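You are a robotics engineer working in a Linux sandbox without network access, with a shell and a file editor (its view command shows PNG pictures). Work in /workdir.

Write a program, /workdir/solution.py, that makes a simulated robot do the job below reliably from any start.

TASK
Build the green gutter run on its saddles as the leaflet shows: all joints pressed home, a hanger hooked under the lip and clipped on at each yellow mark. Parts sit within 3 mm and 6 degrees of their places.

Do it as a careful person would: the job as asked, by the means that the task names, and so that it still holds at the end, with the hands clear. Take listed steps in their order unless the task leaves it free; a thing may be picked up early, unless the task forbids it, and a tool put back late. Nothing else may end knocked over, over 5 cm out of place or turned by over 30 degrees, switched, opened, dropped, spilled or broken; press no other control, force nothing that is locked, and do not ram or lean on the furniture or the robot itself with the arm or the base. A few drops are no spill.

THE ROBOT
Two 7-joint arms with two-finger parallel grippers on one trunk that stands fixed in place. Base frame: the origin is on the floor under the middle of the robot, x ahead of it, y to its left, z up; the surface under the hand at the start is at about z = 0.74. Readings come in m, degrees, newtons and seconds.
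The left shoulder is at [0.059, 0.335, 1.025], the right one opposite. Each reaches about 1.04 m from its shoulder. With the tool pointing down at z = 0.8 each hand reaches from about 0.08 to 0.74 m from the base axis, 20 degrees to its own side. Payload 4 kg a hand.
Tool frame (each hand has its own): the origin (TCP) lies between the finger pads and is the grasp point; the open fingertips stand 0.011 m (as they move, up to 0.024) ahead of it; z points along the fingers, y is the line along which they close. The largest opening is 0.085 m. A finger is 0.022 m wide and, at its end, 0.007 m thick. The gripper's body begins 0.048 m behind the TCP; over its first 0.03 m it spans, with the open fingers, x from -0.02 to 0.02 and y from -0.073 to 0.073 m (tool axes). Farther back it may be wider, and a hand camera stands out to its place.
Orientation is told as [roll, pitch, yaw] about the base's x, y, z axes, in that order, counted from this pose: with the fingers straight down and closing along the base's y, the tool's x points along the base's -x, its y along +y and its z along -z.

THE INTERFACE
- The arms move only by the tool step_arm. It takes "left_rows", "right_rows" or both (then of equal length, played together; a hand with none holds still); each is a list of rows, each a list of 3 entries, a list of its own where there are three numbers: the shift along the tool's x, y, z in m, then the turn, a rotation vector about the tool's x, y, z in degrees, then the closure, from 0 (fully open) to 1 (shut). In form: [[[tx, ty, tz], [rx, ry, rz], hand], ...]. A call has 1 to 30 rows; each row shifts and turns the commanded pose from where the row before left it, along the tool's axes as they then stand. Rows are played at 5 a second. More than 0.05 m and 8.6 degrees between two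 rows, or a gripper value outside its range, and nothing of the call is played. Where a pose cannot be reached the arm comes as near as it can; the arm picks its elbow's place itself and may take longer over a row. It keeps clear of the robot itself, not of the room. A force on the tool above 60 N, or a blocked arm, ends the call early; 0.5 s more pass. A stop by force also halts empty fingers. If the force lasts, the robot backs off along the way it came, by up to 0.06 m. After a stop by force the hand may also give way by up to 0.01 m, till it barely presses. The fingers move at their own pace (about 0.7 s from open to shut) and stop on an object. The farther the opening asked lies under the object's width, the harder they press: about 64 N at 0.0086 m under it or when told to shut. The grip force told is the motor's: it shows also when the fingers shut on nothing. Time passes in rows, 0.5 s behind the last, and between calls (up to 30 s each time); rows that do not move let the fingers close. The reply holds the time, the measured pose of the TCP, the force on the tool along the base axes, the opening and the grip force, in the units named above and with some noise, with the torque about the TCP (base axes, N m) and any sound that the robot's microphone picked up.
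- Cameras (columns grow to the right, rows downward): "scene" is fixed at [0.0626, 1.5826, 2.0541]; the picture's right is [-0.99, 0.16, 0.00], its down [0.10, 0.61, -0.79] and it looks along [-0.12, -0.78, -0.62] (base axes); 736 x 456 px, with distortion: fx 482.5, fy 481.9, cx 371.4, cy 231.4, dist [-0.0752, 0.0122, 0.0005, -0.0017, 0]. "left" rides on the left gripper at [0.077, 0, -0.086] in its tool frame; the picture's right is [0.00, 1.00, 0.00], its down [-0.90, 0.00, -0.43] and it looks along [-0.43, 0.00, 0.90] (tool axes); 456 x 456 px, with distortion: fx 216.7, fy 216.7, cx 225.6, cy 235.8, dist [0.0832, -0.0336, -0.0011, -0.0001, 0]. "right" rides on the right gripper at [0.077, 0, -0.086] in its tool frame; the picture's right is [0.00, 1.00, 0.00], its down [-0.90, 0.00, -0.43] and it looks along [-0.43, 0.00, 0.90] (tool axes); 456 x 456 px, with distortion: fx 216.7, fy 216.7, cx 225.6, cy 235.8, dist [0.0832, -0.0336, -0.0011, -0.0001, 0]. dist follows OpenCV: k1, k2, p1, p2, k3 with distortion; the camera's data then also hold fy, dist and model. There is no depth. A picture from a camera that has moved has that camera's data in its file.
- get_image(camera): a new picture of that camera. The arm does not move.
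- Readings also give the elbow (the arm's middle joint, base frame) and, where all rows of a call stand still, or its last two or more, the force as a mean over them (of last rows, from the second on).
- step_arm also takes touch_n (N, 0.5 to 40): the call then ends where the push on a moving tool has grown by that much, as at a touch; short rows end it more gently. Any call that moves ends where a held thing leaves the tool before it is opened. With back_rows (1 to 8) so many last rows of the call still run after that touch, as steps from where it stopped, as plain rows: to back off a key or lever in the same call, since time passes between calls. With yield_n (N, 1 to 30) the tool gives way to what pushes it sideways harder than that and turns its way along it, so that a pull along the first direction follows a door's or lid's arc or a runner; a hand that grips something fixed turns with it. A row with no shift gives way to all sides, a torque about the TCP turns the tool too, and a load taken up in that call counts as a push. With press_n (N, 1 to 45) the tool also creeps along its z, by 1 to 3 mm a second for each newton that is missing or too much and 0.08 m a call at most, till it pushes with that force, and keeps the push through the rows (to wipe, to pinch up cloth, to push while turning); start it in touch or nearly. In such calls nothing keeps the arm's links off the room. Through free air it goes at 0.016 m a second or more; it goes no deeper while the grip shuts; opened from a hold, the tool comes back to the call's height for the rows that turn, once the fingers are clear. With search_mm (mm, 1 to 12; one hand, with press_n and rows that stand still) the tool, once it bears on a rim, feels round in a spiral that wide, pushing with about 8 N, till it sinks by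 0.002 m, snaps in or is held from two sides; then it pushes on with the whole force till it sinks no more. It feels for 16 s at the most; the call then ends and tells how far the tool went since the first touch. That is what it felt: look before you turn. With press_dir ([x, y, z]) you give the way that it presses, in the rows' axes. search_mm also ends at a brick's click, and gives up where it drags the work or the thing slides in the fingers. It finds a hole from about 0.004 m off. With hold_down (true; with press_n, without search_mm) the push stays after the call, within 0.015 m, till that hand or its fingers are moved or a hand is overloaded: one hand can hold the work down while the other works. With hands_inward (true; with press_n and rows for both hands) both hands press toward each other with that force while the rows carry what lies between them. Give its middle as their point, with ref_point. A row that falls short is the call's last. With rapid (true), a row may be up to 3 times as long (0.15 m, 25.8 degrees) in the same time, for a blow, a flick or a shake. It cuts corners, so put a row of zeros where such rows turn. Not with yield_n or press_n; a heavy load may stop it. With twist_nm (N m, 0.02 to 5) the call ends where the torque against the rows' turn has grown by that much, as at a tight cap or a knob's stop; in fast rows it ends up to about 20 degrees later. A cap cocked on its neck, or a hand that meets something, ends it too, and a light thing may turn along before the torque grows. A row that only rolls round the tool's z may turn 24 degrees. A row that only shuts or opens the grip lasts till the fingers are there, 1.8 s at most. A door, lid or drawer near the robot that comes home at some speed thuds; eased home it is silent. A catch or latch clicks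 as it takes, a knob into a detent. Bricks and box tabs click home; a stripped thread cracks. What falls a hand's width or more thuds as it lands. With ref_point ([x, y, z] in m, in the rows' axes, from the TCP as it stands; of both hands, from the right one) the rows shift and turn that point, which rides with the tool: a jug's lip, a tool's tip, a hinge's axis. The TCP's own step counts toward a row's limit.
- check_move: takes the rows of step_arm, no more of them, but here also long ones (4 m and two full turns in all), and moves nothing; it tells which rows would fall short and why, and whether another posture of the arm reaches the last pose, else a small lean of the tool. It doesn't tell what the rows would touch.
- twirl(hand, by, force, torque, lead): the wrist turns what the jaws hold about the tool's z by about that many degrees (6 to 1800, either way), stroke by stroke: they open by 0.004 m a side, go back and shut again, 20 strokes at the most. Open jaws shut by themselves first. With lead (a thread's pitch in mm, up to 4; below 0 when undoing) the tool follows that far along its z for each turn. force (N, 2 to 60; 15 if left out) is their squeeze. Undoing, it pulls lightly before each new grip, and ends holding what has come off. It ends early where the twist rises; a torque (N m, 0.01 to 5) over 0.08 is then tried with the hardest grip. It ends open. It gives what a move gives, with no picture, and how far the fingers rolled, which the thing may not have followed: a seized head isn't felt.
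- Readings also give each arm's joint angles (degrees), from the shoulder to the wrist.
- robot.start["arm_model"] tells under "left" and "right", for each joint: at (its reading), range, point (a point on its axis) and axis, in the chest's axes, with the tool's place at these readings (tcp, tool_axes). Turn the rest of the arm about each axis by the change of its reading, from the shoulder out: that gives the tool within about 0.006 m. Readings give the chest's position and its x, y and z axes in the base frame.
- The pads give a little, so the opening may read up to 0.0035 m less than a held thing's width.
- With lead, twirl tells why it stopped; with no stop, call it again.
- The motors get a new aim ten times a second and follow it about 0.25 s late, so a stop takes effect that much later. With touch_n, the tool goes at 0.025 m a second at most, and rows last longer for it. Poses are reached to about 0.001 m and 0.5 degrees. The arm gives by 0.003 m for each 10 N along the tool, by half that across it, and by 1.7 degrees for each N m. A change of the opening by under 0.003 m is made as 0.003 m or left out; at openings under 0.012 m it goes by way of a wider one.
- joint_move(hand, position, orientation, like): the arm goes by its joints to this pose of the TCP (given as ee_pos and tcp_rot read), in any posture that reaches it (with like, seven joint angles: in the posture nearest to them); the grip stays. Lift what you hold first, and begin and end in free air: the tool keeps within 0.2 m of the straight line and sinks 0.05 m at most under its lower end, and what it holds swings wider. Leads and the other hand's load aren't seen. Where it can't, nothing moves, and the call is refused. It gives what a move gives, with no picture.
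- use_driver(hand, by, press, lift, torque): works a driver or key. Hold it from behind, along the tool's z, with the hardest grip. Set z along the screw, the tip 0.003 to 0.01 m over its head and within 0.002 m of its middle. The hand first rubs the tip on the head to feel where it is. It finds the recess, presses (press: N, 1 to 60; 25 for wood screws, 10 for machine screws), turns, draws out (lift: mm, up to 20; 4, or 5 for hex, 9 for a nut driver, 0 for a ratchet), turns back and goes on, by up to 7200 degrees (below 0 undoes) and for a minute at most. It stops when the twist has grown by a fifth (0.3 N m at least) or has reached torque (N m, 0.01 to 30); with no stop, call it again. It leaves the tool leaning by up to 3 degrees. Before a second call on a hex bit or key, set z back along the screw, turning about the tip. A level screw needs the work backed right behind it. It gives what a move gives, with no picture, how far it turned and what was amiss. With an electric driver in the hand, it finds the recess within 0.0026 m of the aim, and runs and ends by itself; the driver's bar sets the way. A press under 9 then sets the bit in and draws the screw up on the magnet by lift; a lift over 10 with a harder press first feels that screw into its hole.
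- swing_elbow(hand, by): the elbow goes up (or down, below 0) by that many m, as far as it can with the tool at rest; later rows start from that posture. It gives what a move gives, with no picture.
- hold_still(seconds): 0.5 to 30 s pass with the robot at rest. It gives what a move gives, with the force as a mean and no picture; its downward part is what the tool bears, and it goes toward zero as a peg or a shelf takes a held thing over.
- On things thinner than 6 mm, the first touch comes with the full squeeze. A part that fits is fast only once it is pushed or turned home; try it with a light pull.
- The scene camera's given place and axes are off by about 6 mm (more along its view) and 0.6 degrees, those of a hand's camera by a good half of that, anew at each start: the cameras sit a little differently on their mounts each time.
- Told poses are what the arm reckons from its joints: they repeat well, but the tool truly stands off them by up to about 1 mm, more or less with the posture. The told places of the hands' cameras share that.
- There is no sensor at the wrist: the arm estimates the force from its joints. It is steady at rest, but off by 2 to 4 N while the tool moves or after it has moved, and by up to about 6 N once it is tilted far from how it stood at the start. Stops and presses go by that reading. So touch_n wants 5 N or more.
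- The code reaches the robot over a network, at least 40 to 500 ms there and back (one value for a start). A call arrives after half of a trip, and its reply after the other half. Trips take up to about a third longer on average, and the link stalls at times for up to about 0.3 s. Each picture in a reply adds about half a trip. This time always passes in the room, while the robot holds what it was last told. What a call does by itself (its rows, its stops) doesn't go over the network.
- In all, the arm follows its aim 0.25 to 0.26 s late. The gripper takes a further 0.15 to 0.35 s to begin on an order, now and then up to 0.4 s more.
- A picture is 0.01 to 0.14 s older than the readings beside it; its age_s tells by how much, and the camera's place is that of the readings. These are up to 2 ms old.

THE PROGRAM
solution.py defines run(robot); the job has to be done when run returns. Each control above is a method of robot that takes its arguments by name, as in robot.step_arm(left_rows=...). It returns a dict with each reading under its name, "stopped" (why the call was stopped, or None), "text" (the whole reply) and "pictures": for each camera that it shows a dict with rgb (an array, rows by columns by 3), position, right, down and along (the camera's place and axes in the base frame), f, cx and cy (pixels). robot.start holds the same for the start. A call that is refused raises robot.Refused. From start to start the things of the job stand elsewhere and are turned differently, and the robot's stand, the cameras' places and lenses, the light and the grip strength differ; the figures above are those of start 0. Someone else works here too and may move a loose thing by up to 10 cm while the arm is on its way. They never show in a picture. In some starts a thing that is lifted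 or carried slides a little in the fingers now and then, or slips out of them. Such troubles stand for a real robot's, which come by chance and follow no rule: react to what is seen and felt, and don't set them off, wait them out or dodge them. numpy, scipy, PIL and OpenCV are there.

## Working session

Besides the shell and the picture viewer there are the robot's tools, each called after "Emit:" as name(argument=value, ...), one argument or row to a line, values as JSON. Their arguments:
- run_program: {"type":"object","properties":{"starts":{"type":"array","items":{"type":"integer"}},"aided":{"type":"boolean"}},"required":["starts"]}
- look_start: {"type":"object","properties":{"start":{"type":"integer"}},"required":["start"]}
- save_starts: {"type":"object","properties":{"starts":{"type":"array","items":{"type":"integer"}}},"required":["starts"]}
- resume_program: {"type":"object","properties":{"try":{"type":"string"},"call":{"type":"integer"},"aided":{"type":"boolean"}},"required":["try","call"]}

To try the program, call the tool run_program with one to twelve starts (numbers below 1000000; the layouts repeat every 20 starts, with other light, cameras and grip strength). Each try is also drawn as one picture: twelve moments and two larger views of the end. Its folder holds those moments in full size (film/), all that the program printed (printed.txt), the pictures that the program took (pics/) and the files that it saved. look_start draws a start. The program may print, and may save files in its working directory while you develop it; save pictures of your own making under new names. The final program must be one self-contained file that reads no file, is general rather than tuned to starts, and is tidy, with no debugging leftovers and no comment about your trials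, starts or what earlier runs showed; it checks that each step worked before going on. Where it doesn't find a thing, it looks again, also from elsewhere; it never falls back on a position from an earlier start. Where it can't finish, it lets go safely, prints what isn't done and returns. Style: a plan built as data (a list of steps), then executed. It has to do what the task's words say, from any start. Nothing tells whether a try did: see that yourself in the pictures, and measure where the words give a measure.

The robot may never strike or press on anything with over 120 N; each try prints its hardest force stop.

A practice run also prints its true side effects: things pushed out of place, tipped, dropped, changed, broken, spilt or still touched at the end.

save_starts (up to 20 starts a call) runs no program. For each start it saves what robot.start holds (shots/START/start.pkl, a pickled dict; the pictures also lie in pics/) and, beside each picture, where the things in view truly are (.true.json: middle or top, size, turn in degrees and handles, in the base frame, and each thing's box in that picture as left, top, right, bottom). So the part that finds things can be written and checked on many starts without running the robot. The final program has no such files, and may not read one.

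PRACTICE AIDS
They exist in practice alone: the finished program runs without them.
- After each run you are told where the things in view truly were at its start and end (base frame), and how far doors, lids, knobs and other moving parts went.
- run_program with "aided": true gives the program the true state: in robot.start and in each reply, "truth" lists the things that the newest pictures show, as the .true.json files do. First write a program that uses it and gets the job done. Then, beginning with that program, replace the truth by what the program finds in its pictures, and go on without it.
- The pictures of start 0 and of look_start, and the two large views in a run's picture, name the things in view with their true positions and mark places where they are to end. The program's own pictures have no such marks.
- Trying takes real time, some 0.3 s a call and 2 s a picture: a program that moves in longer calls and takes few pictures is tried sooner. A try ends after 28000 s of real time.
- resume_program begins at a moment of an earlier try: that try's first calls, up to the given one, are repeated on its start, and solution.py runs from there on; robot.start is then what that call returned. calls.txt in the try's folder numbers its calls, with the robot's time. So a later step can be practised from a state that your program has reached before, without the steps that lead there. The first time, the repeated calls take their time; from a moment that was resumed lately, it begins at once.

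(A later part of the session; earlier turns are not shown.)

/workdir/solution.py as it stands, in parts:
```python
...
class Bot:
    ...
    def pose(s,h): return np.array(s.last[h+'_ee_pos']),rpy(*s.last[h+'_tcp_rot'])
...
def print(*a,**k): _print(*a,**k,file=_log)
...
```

```bash
cd /workdir; d=$(ls -d runs/*|tail -1); tail -n +4 $d/log.txt | cut -c1-130
```

```text
[202] go r p[  45.1 -385.4   12.8] r[0.1, 30.1, 179.9] F[-0.7, -2.3, -0.3] T[0.43, -0.22, 0.08] w0.0 g41  stops so far: 1
[203] go r p[  44.8 -362.2   12.2] r[-0.1, 30.0, -179.9] F[-0.8, -4.7, 0.4] T[0.76, -0.16, 0.17] w0.0 g42  stops so far: 1
     long green gutter [ 0.  7. 45.] -89.0 1 [0.788, 0.879] 
     green slip joiner [   1. -154.   44.] 0.0 90 [0.784, 0.879] 
     short green gutter [   1. -252.   45.] 0.0 90 [0.788, 0.878] 
[205] push0 r p[  44.7 -359.9   12.8] r[-0.4, 30.1, -179.8] F[-0.5, -6.5, -0.5] T[0.87, -0.2, 0.33] w0.0 g42  stops so far: 1
[206] push1 r p[  44.7 -358.    12.3] r[-0.8, 30.0, -179.6] F[0.0, -10.4, 0.3] T[1.1, 0.05, 0.68] w0.0 g42  stops so far: 1
[208] push2 r p[  44.6 -357.3   11.8] r[-0.8, 29.9, -179.5] F[-0.3, -14.1, -0.1] T[1.19, -0.01, 0.78] w0.0 g42  stops so far: 1
[209] push3 r p[  44.3 -357.2   11.8] r[-0.7, 29.9, -179.5] F[-0.9, -18.3, -0.8] T[1.24, -0.14, 0.92] w0.0 g42  stops so far: 1
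[211] push4 r p[  44.4 -356.8   11.8] r[-0.7, 29.9, -179.5] F[-1.6, -22.4, 0.8] T[1.32, 0.04, 1.05] w0.0 g42  stops so far: 1
[211]  l p[64.7 62.5 66.2] r[-0.7, 28.1, 90.0] F[0.8, 18.0, 3.4] T[0.09, 0.57, -0.61] w2.4 g47  stops so far: 1
     long green gutter [ 2. 10. 45.] -90.0 0 [0.788, 0.878] 
     green slip joiner [   0. -152.   43.] 0.0 90 [0.783, 0.879] 
     short green gutter [   0. -249.   45.] 0.0 90 [0.788, 0.878] 
[213] push5 r p[  44.5 -356.3   11.9] r[-0.6, 29.9, -179.4] F[-2.0, -28.3, 2.0] T[1.43, -0.28, 1.24] w0.0 g42  stops so far: 1
[214] push6 r p[  44.5 -356.2   11.9] r[-0.6, 29.9, -179.4] F[-1.7, -32.9, 2.4] T[1.51, -0.24, 1.37] w0.0 g42  stops so far: 1
[216] push7 r p[  44.5 -356.1   11.9] r[-0.6, 29.9, -179.4] F[-2.5, -37.2, 3.2] T[1.6, -0.2, 1.53] w0.0 g41  stops so far: 1
[217] push8 r p[  44.3 -355.    11.9] r[-0.6, 29.9, -179.3] F[-3.6, -42.0, 7.3] T[1.7, 0.64, 1.67] w0.0 g42  heard: snap | stops s
[217]  l p[64.8 62.6 66.1] r[-0.6, 27.3, 90.3] F[-1.9, 33.5, 8.0] T[0.12, 0.72, -0.83] w2.8 g46  heard: snap | stops so far: 1
     long green gutter [ 2. 10. 45.] -90.0 0 [0.788, 0.878] 
     green slip joiner [   1. -151.   43.] 0.0 90 [0.783, 0.879] 
     short green gutter [   0. -247.   45.] 0.0 90 [0.788, 0.878] 
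     gutter kit board [-71. -99. -20.] -90.0 0 [0.74, 0.797] 
```

```bash
cd /workdir
cat > dev/core.py <<'E'
import numpy as np
import cv2
from scipy.spatial.transform import Rotation as Rot

SIDES = ("left", "right")
DOWN = np.diag([-1.0, 1.0, -1.0])
OPEN = 85.0


def vec(*a):
    return np.array(a, float)


def turn(axis, degrees):
    """Rotation about a base axis ('x', 'y' or 'z')."""
    return Rot.from_euler(axis, degrees, degrees=True).as_matrix()


def tool(yaw, about_x=0.0, about_y=0.0):
    """Fingers down at this yaw, then leaned about the base's x and y."""
    return turn("y", about_y) @ turn("x", about_x) @ turn("z", yaw) @ DOWN


def angle_between(a, b):
    return np.degrees(Rot.from_matrix(a.T @ b).magnitude())


class Arm:
    """One arm: what it reads and what it was last told. Lengths are in mm."""

    def __init__(self, rig, side):
        self.rig, self.side = rig, side
        self.closure = 1.0 if self.read("grasp_force") > 5 else float(np.clip(1 - self.width / OPEN, 0, 1))
        self.zero = np.zeros(3)
        self.sync()

    def read(self, name):
        return self.rig.now[f"{self.side}_{name}"]

    @property
    def p(self):
        return 1000 * np.array(self.read("ee_pos"))

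    @property
    def R(self):
        return Rot.from_euler("xyz", self.read("tcp_rot"), degrees=True).as_matrix() @ DOWN

    @property
    def width(self):
        return 1000 * self.read("gripper_width")

    @property
    def force(self):
        return np.array(self.read("wrist_force")) - self.zero

    def tare(self):
        self.zero = np.array(self.read("wrist_force"))

    def sync(self, share=1.0):
        """Draw the remembered aim toward the measured pose."""
        if share >= 1:
            self.aim_p, self.aim_R = self.p, self.R
            return
        self.aim_p = self.aim_p + share * (self.p - self.aim_p)
        rest = Rot.from_matrix(self.aim_R.T @ self.R).as_rotvec()
        self.aim_R = self.aim_R @ Rot.from_rotvec(share * rest).as_matrix()

    def poses(self, points, speed, spin):
        """One pose for each row of a way through (place, orientation) points."""
        p, R, out = self.aim_p, self.aim_R, []
        for q, Q in points:
            q, Q = (p if q is None else np.asarray(q, float)), (R if Q is None else Q)
            rv = Rot.from_matrix(R.T @ Q).as_rotvec()
            n = int(np.ceil(max(np.linalg.norm(q - p) / speed, np.degrees(np.linalg.norm(rv)) / spin, 0.2) * 5))
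            out += [(p + (q - p) * i / n, R @ Rot.from_rotvec(rv * i / n).as_matrix()) for i in range(1, n + 1)]
            p, R = q, Q
        return out

    def row_to(self, p, R):
        row = [(self.aim_R.T @ (p - self.aim_p) / 1000).tolist(),
               Rot.from_matrix(self.aim_R.T @ R).as_rotvec(degrees=True).tolist(), self.closure]
        self.aim_p, self.aim_R = p, R
        return row

    def go(self, *points, **how):
        return self.rig.go({self: points}, **how)

    def to(self, p=None, R=None, **how):
        return self.go((p, R), **how)

    def shift(self, d, **how):
        return self.to(self.aim_p + np.asarray(d, float), **{"free": False, **how})

    def jaws(self, width):
        self.closure = float(np.clip(1 - width / OPEN, 0, 1))
        return self.to(free=False)


class Rig:
    """Both arms, the cameras and the microphone."""

    def __init__(self, robot):
        self.robot, self.now, self.sounds = robot, robot.start, []
        self.left, self.right = (Arm(self, side) for side in SIDES)

    def call(self, control, **arguments):
        self.now = getattr(self.robot, control)(**arguments)
        for line in self.now["text"].splitlines():
            if line.startswith("heard:"):
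                self.sounds.append(line[6:].strip())
        return self.now

    def go(self, ways, speed=200.0, spin=40.0, rest=0, free=True, **how):
        """Move one or both arms; returns why it stopped early, or None."""
        tracks = {arm: arm.poses(points, speed, spin) for arm, points in ways.items()}
        n = max(len(t) for t in tracks.values()) + rest
        for first in range(0, n, 30):
            rows = {f"{arm.side}_rows": [arm.row_to(*t[min(i, len(t) - 1)]) for i in range(first, min(first + 30, n))]
                    for arm, t in tracks.items()}
            stopped = self.call("step_arm", **rows, **how)["stopped"]
            if stopped:
                for arm in tracks:
                    arm.sync()
                return stopped
        if free:
            for arm in tracks:
                near = np.linalg.norm(arm.p - arm.aim_p) < 3 and angle_between(arm.R, arm.aim_R) < 1.5
                arm.sync(0.3 if near else 1.0)
        return None

    def shift(self, left, right, **how):
        return self.go({self.left: [(self.left.aim_p + left, None)],
                        self.right: [(self.right.aim_p + right, None)]}, free=False, **how)
E
cat > dev/dbg.py <<'E'

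import pickle
np.set_printoptions(suppress=True,precision=1)
_log=open('log.txt','w',buffering=1)
def log(*a): print(*a,file=_log)
G=np.array([520,250,788.])
def P(x,y,z): return G+np.array([x,y,z],float)
def setG(robot):
    for t in robot.start['truth']:
        if t['name'].startswith('long'): G[:2]=np.array(t['centre'][:2])*1000
def show(a,tag=''):
    l=a.rig.now; s=' '.join(x for x in l['text'].split('\n') if x.startswith('heard') or 'reach' in x)
    log(f"[{l['clock']:.0f}] {tag} {a.side[0]} p{a.p-G} r{a.read('tcp_rot')} F{a.force} T{a.read('torque')} w{a.width:.1f}",(l['stopped'] or '')[:60],s[:60])
def pic(rig,c,name=None):
    r=rig.robot.get_image(camera=c); rig.truth=r.get('truth')
    if name: pickle.dump({'pic':r['pictures'][c],'truth':r.get('truth'),'read':{k:v for k,v in r.items() if k not in('pictures','truth')}},open(name+'.pkl','wb'))
    return r['pictures'][c]
def tr(rig,c,*names,name=None):
    pic(rig,c,name)
    log('     ',' | '.join(f"{n} {np.round(np.array(t['centre'])*1000-G).astype(int)} {t.get('yaw','')} {t.get('tilt','')} {t.get('now','')}" for n in names for t in rig.truth if n in t['name']))
def home(rig):
    for a,sg in((rig.left,1),(rig.right,-1)):
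        rig.call('joint_move',hand=a.side,position=[0.45,sg*0.3,1.08],orientation=[0,0,180],like=[0,15,0,85,0,80,0]); a.sync()
E
cat > dev/e23.py <<'E'

def run(robot):
    rig=Rig(robot); L,R=rig.left,rig.right
    if rig.now['clock']<1: setG(robot); home(rig)
    L.go((P(8,188,130),tool(90)),(P(8,188,-5),None),speed=150); show(L); L.tare()
    jx=-163-65.5; jy=-256-13.5
    R.to(P(jx,jy,110),tool(270)); R.jaws(16); R.to(P(jx,jy,-36+99),speed=80); R.jaws(0); show(R)
    tr(rig,'right','joiner','long')
    R.go((P(jx,jy,140),None),(P(-65.5,-160-13.5-37,140),None),speed=120); R.to(P(-65.5,-160-13.5-37,94),speed=60); show(R)
    tr(rig,'right','joiner','long')
    R.to(P(-65.5,-161-13.5,94),speed=20,free=False); show(R); R.tare()
    tr(rig,'right','joiner','long')
    L.to(P(8,179,-5),speed=20,free=False); show(L)
    rig.shift(vec(0,-44,0),vec(0,-43,0),speed=30,rest=2); show(L); show(R)
    tr(rig,'right','joiner','long',name='a')
    for i in range(22):
        fl,fr=L.force[1],-R.force[1]
        want=min(4+4*i,48); dl=np.clip((want-fl)*0.7,-3,4); dr=np.clip((0.53*want-fr)*0.7,-3,3)
        rig.shift(vec(0,-dl,0),vec(0,dr,0),speed=10,rest=2); show(L,i); show(R)
        if i%4==3: tr(rig,'right','joiner','long','board')
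        if rig.sounds or rig.now['stopped']: break
    tr(rig,'right','joiner','long','board',name='b'); pic(rig,'left','c')
E
cat dev/core.py dev/dbg.py dev/e23.py > solution.py
```

```text
(no output)
```

Emit:
resume_program(
  try="006_start7",
  call=2,
  aided=true,
)

```text
start 7: the program ran to its end; ended at 49 s after 24 calls; force stops 0; side effects: run joiner is still touched; run long is still touched; picture: runs/033_start7/film.png
truly, at the start (base frame, m): long green gutter middle [0.52, 0.25, 0.833], turned -90.0 degrees; hidden hanger middle [0.357, 0.24, 0.773], turned -90.0 degrees; hidden hanger middle [0.357, 0.165, 0.773], turned -90.0 degrees; hidden hanger middle [0.357, 0.09, 0.773], turned -90.0 degrees; wire leaf strainer middle [0.346, 0.547, 0.789], turned 92.0 degrees; green slip joiner middle [0.357, -0.006, 0.799], turned 0.0 degrees; short green gutter middle [0.357, -0.18, 0.797], turned 0.0 degrees; green left-hand end cap middle [0.522, 0.518, 0.8], turned -180.0 degrees; green right-hand end cap middle [0.522, -0.215, 0.8], turned 0.0 degrees; drop outlet middle [0.354, 0.314, 0.768], turned 157.0 degrees; clip middle [0.42, 0.09, 0.774], turned to -6.0 degrees (shut -6.0, open 25.0); gutter kit board middle [0.45, 0.15, 0.768], turned -90.0 degrees; orange crew t-shirt middle [0.783, -0.152, 0.784], its own corners (two of the hem, then the upper outer ends) [[0.877, -0.144, 0.743], [0.773, -0.171, 0.742], [0.864, -0.023, 0.752], [0.852, -0.212, 0.741]], the middle of its top edge [0.673, -0.12, 0.744], 12% lying open
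truly, at the end (base frame, m): long green gutter middle [0.521, 0.207, 0.833], turned -90.0 degrees; hidden hanger middle [0.357, 0.24, 0.773], turned -90.0 degrees; hidden hanger middle [0.357, 0.165, 0.773], turned -90.0 degrees; hidden hanger middle [0.357, 0.09, 0.773], turned -90.0 degrees; wire leaf strainer middle [0.346, 0.547, 0.789], turned 92.0 degrees; green slip joiner middle [0.521, 0.045, 0.831], turned 0.0 degrees; short green gutter middle [0.357, -0.18, 0.797], turned 0.0 degrees; green left-hand end cap middle [0.522, 0.517, 0.8], turned -180.0 degrees; green right-hand end cap middle [0.522, -0.215, 0.8], turned 0.0 degrees; drop outlet middle [0.354, 0.314, 0.768], turned 157.0 degrees; clip middle [0.42, 0.09, 0.774], turned to -6.0 degrees (shut -6.0, open 25.0); gutter kit board middle [0.45, 0.15, 0.768], turned -90.0 degrees; clip middle [0.42, 0.165, 0.774], turned to -6.0 degrees (shut -6.0, open 25.0); gutter leaflet middle [0.871, 0.326, 0.873], turned -101.0 degrees; orange crew t-shirt middle [0.783, -0.152, 0.784], its own corners (two of the hem, then the upper outer ends) [[0.877, -0.144, 0.743], [0.773, -0.171, 0.742], [0.864, -0.023, 0.752], [0.852, -0.212, 0.741]], the middle of its top edge [0.673, -0.12, 0.744], 12% lying open
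truly, parts that move: clip turns from -6 (shut) to 25 (open) degrees: -6 at the start, -6 to -6 on the way, -6 at the end; clip turns from -6 (shut) to 25 (open) degrees: -6 at the start, -6 to -6 on the way, -6 at the end; clip turns from -6 (shut) to 25 (open) degrees: -6 at the start, -6 to -6 on the way, -6 at the end
```

```bash
cd /workdir; d=$(ls -d runs/*|tail -1); cat $d/log.txt | cut -c1-140
```

```text
[21]  l p[  8.5 187.4  -5.1] r[-0.1, 0.1, 90.0] F[-0.2 -0.8  0.6] T[0.1, 0.04, 0.08] w85.2  
[28]  r p[-228.6 -269.3   63.7] r[0.0, -0.1, -90.0] F[ 1.3 -2.  -1.3] T[0.41, 0.07, -0.08] w2.0  
      joiner [-163 -256   11] 0.0 90  | long [ 0  0 45] -90.0 0 
[32]  r p[ -65.4 -210.7   94.7] r[-0.1, 0.1, -89.9] F[ 0.9  0.4 -1.8] T[0.11, 0.34, -0.13] w2.0  
      joiner [   0 -197   42] 0.0 90  | long [ 0  0 45] -90.0 0 
[35]  r p[ -65.1 -175.1   95.5] r[0.1, 0.0, -90.0] F[ 1.  -2.4 -1.5] T[0.26, 0.27, -0.25] w2.0  
      joiner [   0 -161   43] 0.0 90  | long [ 0  1 45] -90.0 0 
[36]  l p[  8.2 179.3  -4.7] r[-0.2, 0.0, 90.0] F[1.6 2.6 0.1] T[-0.22, 0.37, 0.11] w85.2  
[39]  l p[  8.3 135.9  -5.3] r[-0.2, 0.1, 90.0] F[ 1.   1.5 -0.4] T[0.01, 0.21, 0.06] w85.2  
[39]  r p[ -65.5 -217.7   95. ] r[0.0, 0.1, -89.9] F[-1.4  3.6 -0.2] T[-0.24, 0.06, 0.0] w2.0  
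      joiner [   0 -204   42] 0.0 90  | long [  0 -38  45] -90.0 0 
[40] 0 l p[  8.8 134.7  -5.1] r[-0.2, 0.1, 89.9] F[ 0.9  3.2 -0.9] T[-0.15, 0.18, 0.01] w85.2  
[40]  r p[ -65.2 -214.8   95.1] r[0.0, 0.0, -90.1] F[-0.8  0.3  1.5] T[-0.02, 0.08, -0.14] w2.0  
[42] 1 l p[  8.7 134.2  -5.3] r[-0.2, 0.3, 89.8] F[ 1.5  7.5 -1.7] T[-0.25, 0.2, -0.11] w85.2  
[42]  r p[ -64.8 -214.5   95.1] r[0.0, -0.5, -90.4] F[-1.1 -3.8  2.3] T[-0.26, 0.02, -0.31] w2.0  
[43] 2 l p[  8.8 133.2  -5.2] r[-0.2, 0.4, 89.9] F[ 1.1 11.6 -1.6] T[-0.37, 0.16, -0.2] w85.2  
[43]  r p[ -64.6 -214.7   95.2] r[0.1, -0.7, -90.6] F[-1.7 -7.   2. ] T[-0.22, -0.03, -0.42] w2.0  
[44] 3 l p[  8.7 132.7  -5. ] r[-0.3, 0.5, 90.0] F[ 1.1 15.  -2.9] T[-0.48, 0.12, -0.16] w85.2  
[44]  r p[ -64.  -215.1   94.9] r[0.0, -0.5, -90.6] F[ -1.4 -10.1   2.3] T[0.01, 0.0, -0.36] w2.0  
      joiner [   2 -203   42] -1.0 90  | long [  1 -41  45] -90.0 0  | board [ -70 -100  -20] -90.0 0 
[46] 4 l p[  9.  132.2  -5.2] r[-0.3, 0.6, 89.9] F[ 1.8 17.8 -2.5] T[-0.58, 0.2, -0.23] w85.2  
[46]  r p[ -64.2 -215.5   94.9] r[0.0, -0.4, -90.5] F[ -1.6 -10.7   2.7] T[0.04, 0.0, -0.31] w2.0  
[47] 5 l p[  9.  131.3  -5.4] r[-0.3, 0.7, 89.9] F[ 1.9 22.7 -3.5] T[-0.66, 0.15, -0.38] w85.2  
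[47]  r p[ -64.1 -216.5   94.9] r[0.0, -0.5, -90.4] F[ -2.8 -14.3   4.5] T[0.05, -0.01, -0.18] w2.0  
[49] 6 l p[  9.4 129.7  -5.4] r[-0.4, 0.8, 89.8] F[ 3.4 25.2 -3. ] T[-0.79, 0.17, -0.43] w84.8  heard: snap
[49]  r p[ -64.  -217.8   95.5] r[0.0, -0.6, -90.2] F[ -6.2 -17.5   6.7] T[0.13, -0.3, -0.07] w2.0  heard: snap
      joiner [   1 -205   43] 0.0 90  | long [  1 -43  45] -90.0 0  | board [ -70 -100  -20] -90.0 0 
```

```bash
cd /workdir; ls; cat dev/core.py dev/dbg.py
```

```text
dev
pics
runs
shots
solution.py
start0
tab.py
tab.txt
tab2.py
import numpy as np
import cv2
from scipy.spatial.transform import Rotation as Rot

SIDES = ("left", "right")
DOWN = np.diag([-1.0, 1.0, -1.0])
OPEN = 85.0


def vec(*a):
    return np.array(a, float)


def turn(axis, degrees):
    """Rotation about a base axis ('x', 'y' or 'z')."""
    return Rot.from_euler(axis, degrees, degrees=True).as_matrix()


def tool(yaw, about_x=0.0, about_y=0.0):
    """Fingers down at this yaw, then leaned about the base's x and y."""
    return turn("y", about_y) @ turn("x", about_x) @ turn("z", yaw) @ DOWN


def angle_between(a, b):
    return np.degrees(Rot.from_matrix(a.T @ b).magnitude())


class Arm:
    """One arm: what it reads and what it was last told. Lengths are in mm."""

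    def __init__(self, rig, side):
        self.rig, self.side = rig, side
        self.closure = 1.0 if self.read("grasp_force") > 5 else float(np.clip(1 - self.width / OPEN, 0, 1))
        self.zero = np.zeros(3)
        self.sync()

    def read(self, name):
        return self.rig.now[f"{self.side}_{name}"]

    @property
    def p(self):
        return 1000 * np.array(self.read("ee_pos"))

    @property
    def R(self):
        return Rot.from_euler("xyz", self.read("tcp_rot"), degrees=True).as_matrix() @ DOWN

    @property
    def width(self):
        return 1000 * self.read("gripper_width")

    @property
    def force(self):
        return np.array(self.read("wrist_force")) - self.zero

    def tare(self):
        self.zero = np.array(self.read("wrist_force"))

    def sync(self, share=1.0):
        """Draw the remembered aim toward the measured pose."""
        if share >= 1:
            self.aim_p, self.aim_R = self.p, self.R
            return
        self.aim_p = self.aim_p + share * (self.p - self.aim_p)
        rest = Rot.from_matrix(self.aim_R.T @ self.R).as_rotvec()
        self.aim_R = self.aim_R @ Rot.from_rotvec(share * rest).as_matrix()

    def poses(self, points, speed, spin):
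        """One pose for each row of a way through (place, orientation) points."""
        p, R, out = self.aim_p, self.aim_R, []
        for q, Q in points:
            q, Q = (p if q is None else np.asarray(q, float)), (R if Q is None else Q)
            rv = Rot.from_matrix(R.T @ Q).as_rotvec()
            n = int(np.ceil(max(np.linalg.norm(q - p) / speed, np.degrees(np.linalg.norm(rv)) / spin, 0.2) * 5))
            out += [(p + (q - p) * i / n, R @ Rot.from_rotvec(rv * i / n).as_matrix()) for i in range(1, n + 1)]
            p, R = q, Q
        return out

    def row_to(self, p, R):
        row = [(self.aim_R.T @ (p - self.aim_p) / 1000).tolist(),
               Rot.from_matrix(self.aim_R.T @ R).as_rotvec(degrees=True).tolist(), self.closure]
        self.aim_p, self.aim_R = p, R
        return row

    def go(self, *points, **how):
        return self.rig.go({self: points}, **how)

    def to(self, p=None, R=None, **how):
        return self.go((p, R), **how)

    def shift(self, d, **how):
        return self.to(self.aim_p + np.asarray(d, float), **{"free": False, **how})

    def jaws(self, width):
        self.closure = float(np.clip(1 - width / OPEN, 0, 1))
        return self.to(free=False)


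class Rig:
    """Both arms, the cameras and the microphone."""

    def __init__(self, robot):
        self.robot, self.now, self.sounds = robot, robot.start, []
        self.left, self.right = (Arm(self, side) for side in SIDES)

    def call(self, control, **arguments):
        self.now = getattr(self.robot, control)(**arguments)
        for line in self.now["text"].splitlines():
            if line.startswith("heard:"):
                self.sounds.append(line[6:].strip())
        return self.now

    def go(self, ways, speed=200.0, spin=40.0, rest=0, free=True, **how):
        """Move one or both arms; returns why it stopped early, or None."""
        tracks = {arm: arm.poses(points, speed, spin) for arm, points in ways.items()}
        n = max(len(t) for t in tracks.values()) + rest
        for first in range(0, n, 30):
            rows = {f"{arm.side}_rows": [arm.row_to(*t[min(i, len(t) - 1)]) for i in range(first, min(first + 30, n))]
                    for arm, t in tracks.items()}
            stopped = self.call("step_arm", **rows, **how)["stopped"]
            if stopped:
                for arm in tracks:
                    arm.sync()
                return stopped
        if free:
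            for arm in tracks:
                near = np.linalg.norm(arm.p - arm.aim_p) < 3 and angle_between(arm.R, arm.aim_R) < 1.5
                arm.sync(0.3 if near else 1.0)
        return None

    def shift(self, left, right, **how):
        return self.go({self.left: [(self.left.aim_p + left, None)],
                        self.right: [(self.right.aim_p + right, None)]}, free=False, **how)

import pickle
np.set_printoptions(suppress=True,precision=1)
_log=open('log.txt','w',buffering=1)
def log(*a): print(*a,file=_log)
G=np.array([520,250,788.])
def P(x,y,z): return G+np.array([x,y,z],float)
def setG(robot):
    for t in robot.start['truth']:
        if t['name'].startswith('long'): G[:2]=np.array(t['centre'][:2])*1000
def show(a,tag=''):
    l=a.rig.now; s=' '.join(x for x in l['text'].split('\n') if x.startswith('heard') or 'reach' in x)
    log(f"[{l['clock']:.0f}] {tag} {a.side[0]} p{a.p-G} r{a.read('tcp_rot')} F{a.force} T{a.read('torque')} w{a.width:.1f}",(l['stopped'] or '')[:60],s[:60])
def pic(rig,c,name=None):
    r=rig.robot.get_image(camera=c); rig.truth=r.get('truth')
    if name: pickle.dump({'pic':r['pictures'][c],'truth':r.get('truth'),'read':{k:v for k,v in r.items() if k not in('pictures','truth')}},open(name+'.pkl','wb'))
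    return r['pictures'][c]
def tr(rig,c,*names,name=None):
    pic(rig,c,name)
    log('     ',' | '.join(f"{n} {np.round(np.array(t['centre'])*1000-G).astype(int)} {t.get('yaw','')} {t.get('tilt','')} {t.get('now','')}" for n in names for t in rig.truth if n in t['name']))
def home(rig):
    for a,sg in((rig.left,1),(rig.right,-1)):
        rig.call('joint_move',hand=a.side,position=[0.45,sg*0.3,1.08],orientation=[0,0,180],like=[0,15,0,85,0,80,0]); a.sync()
```

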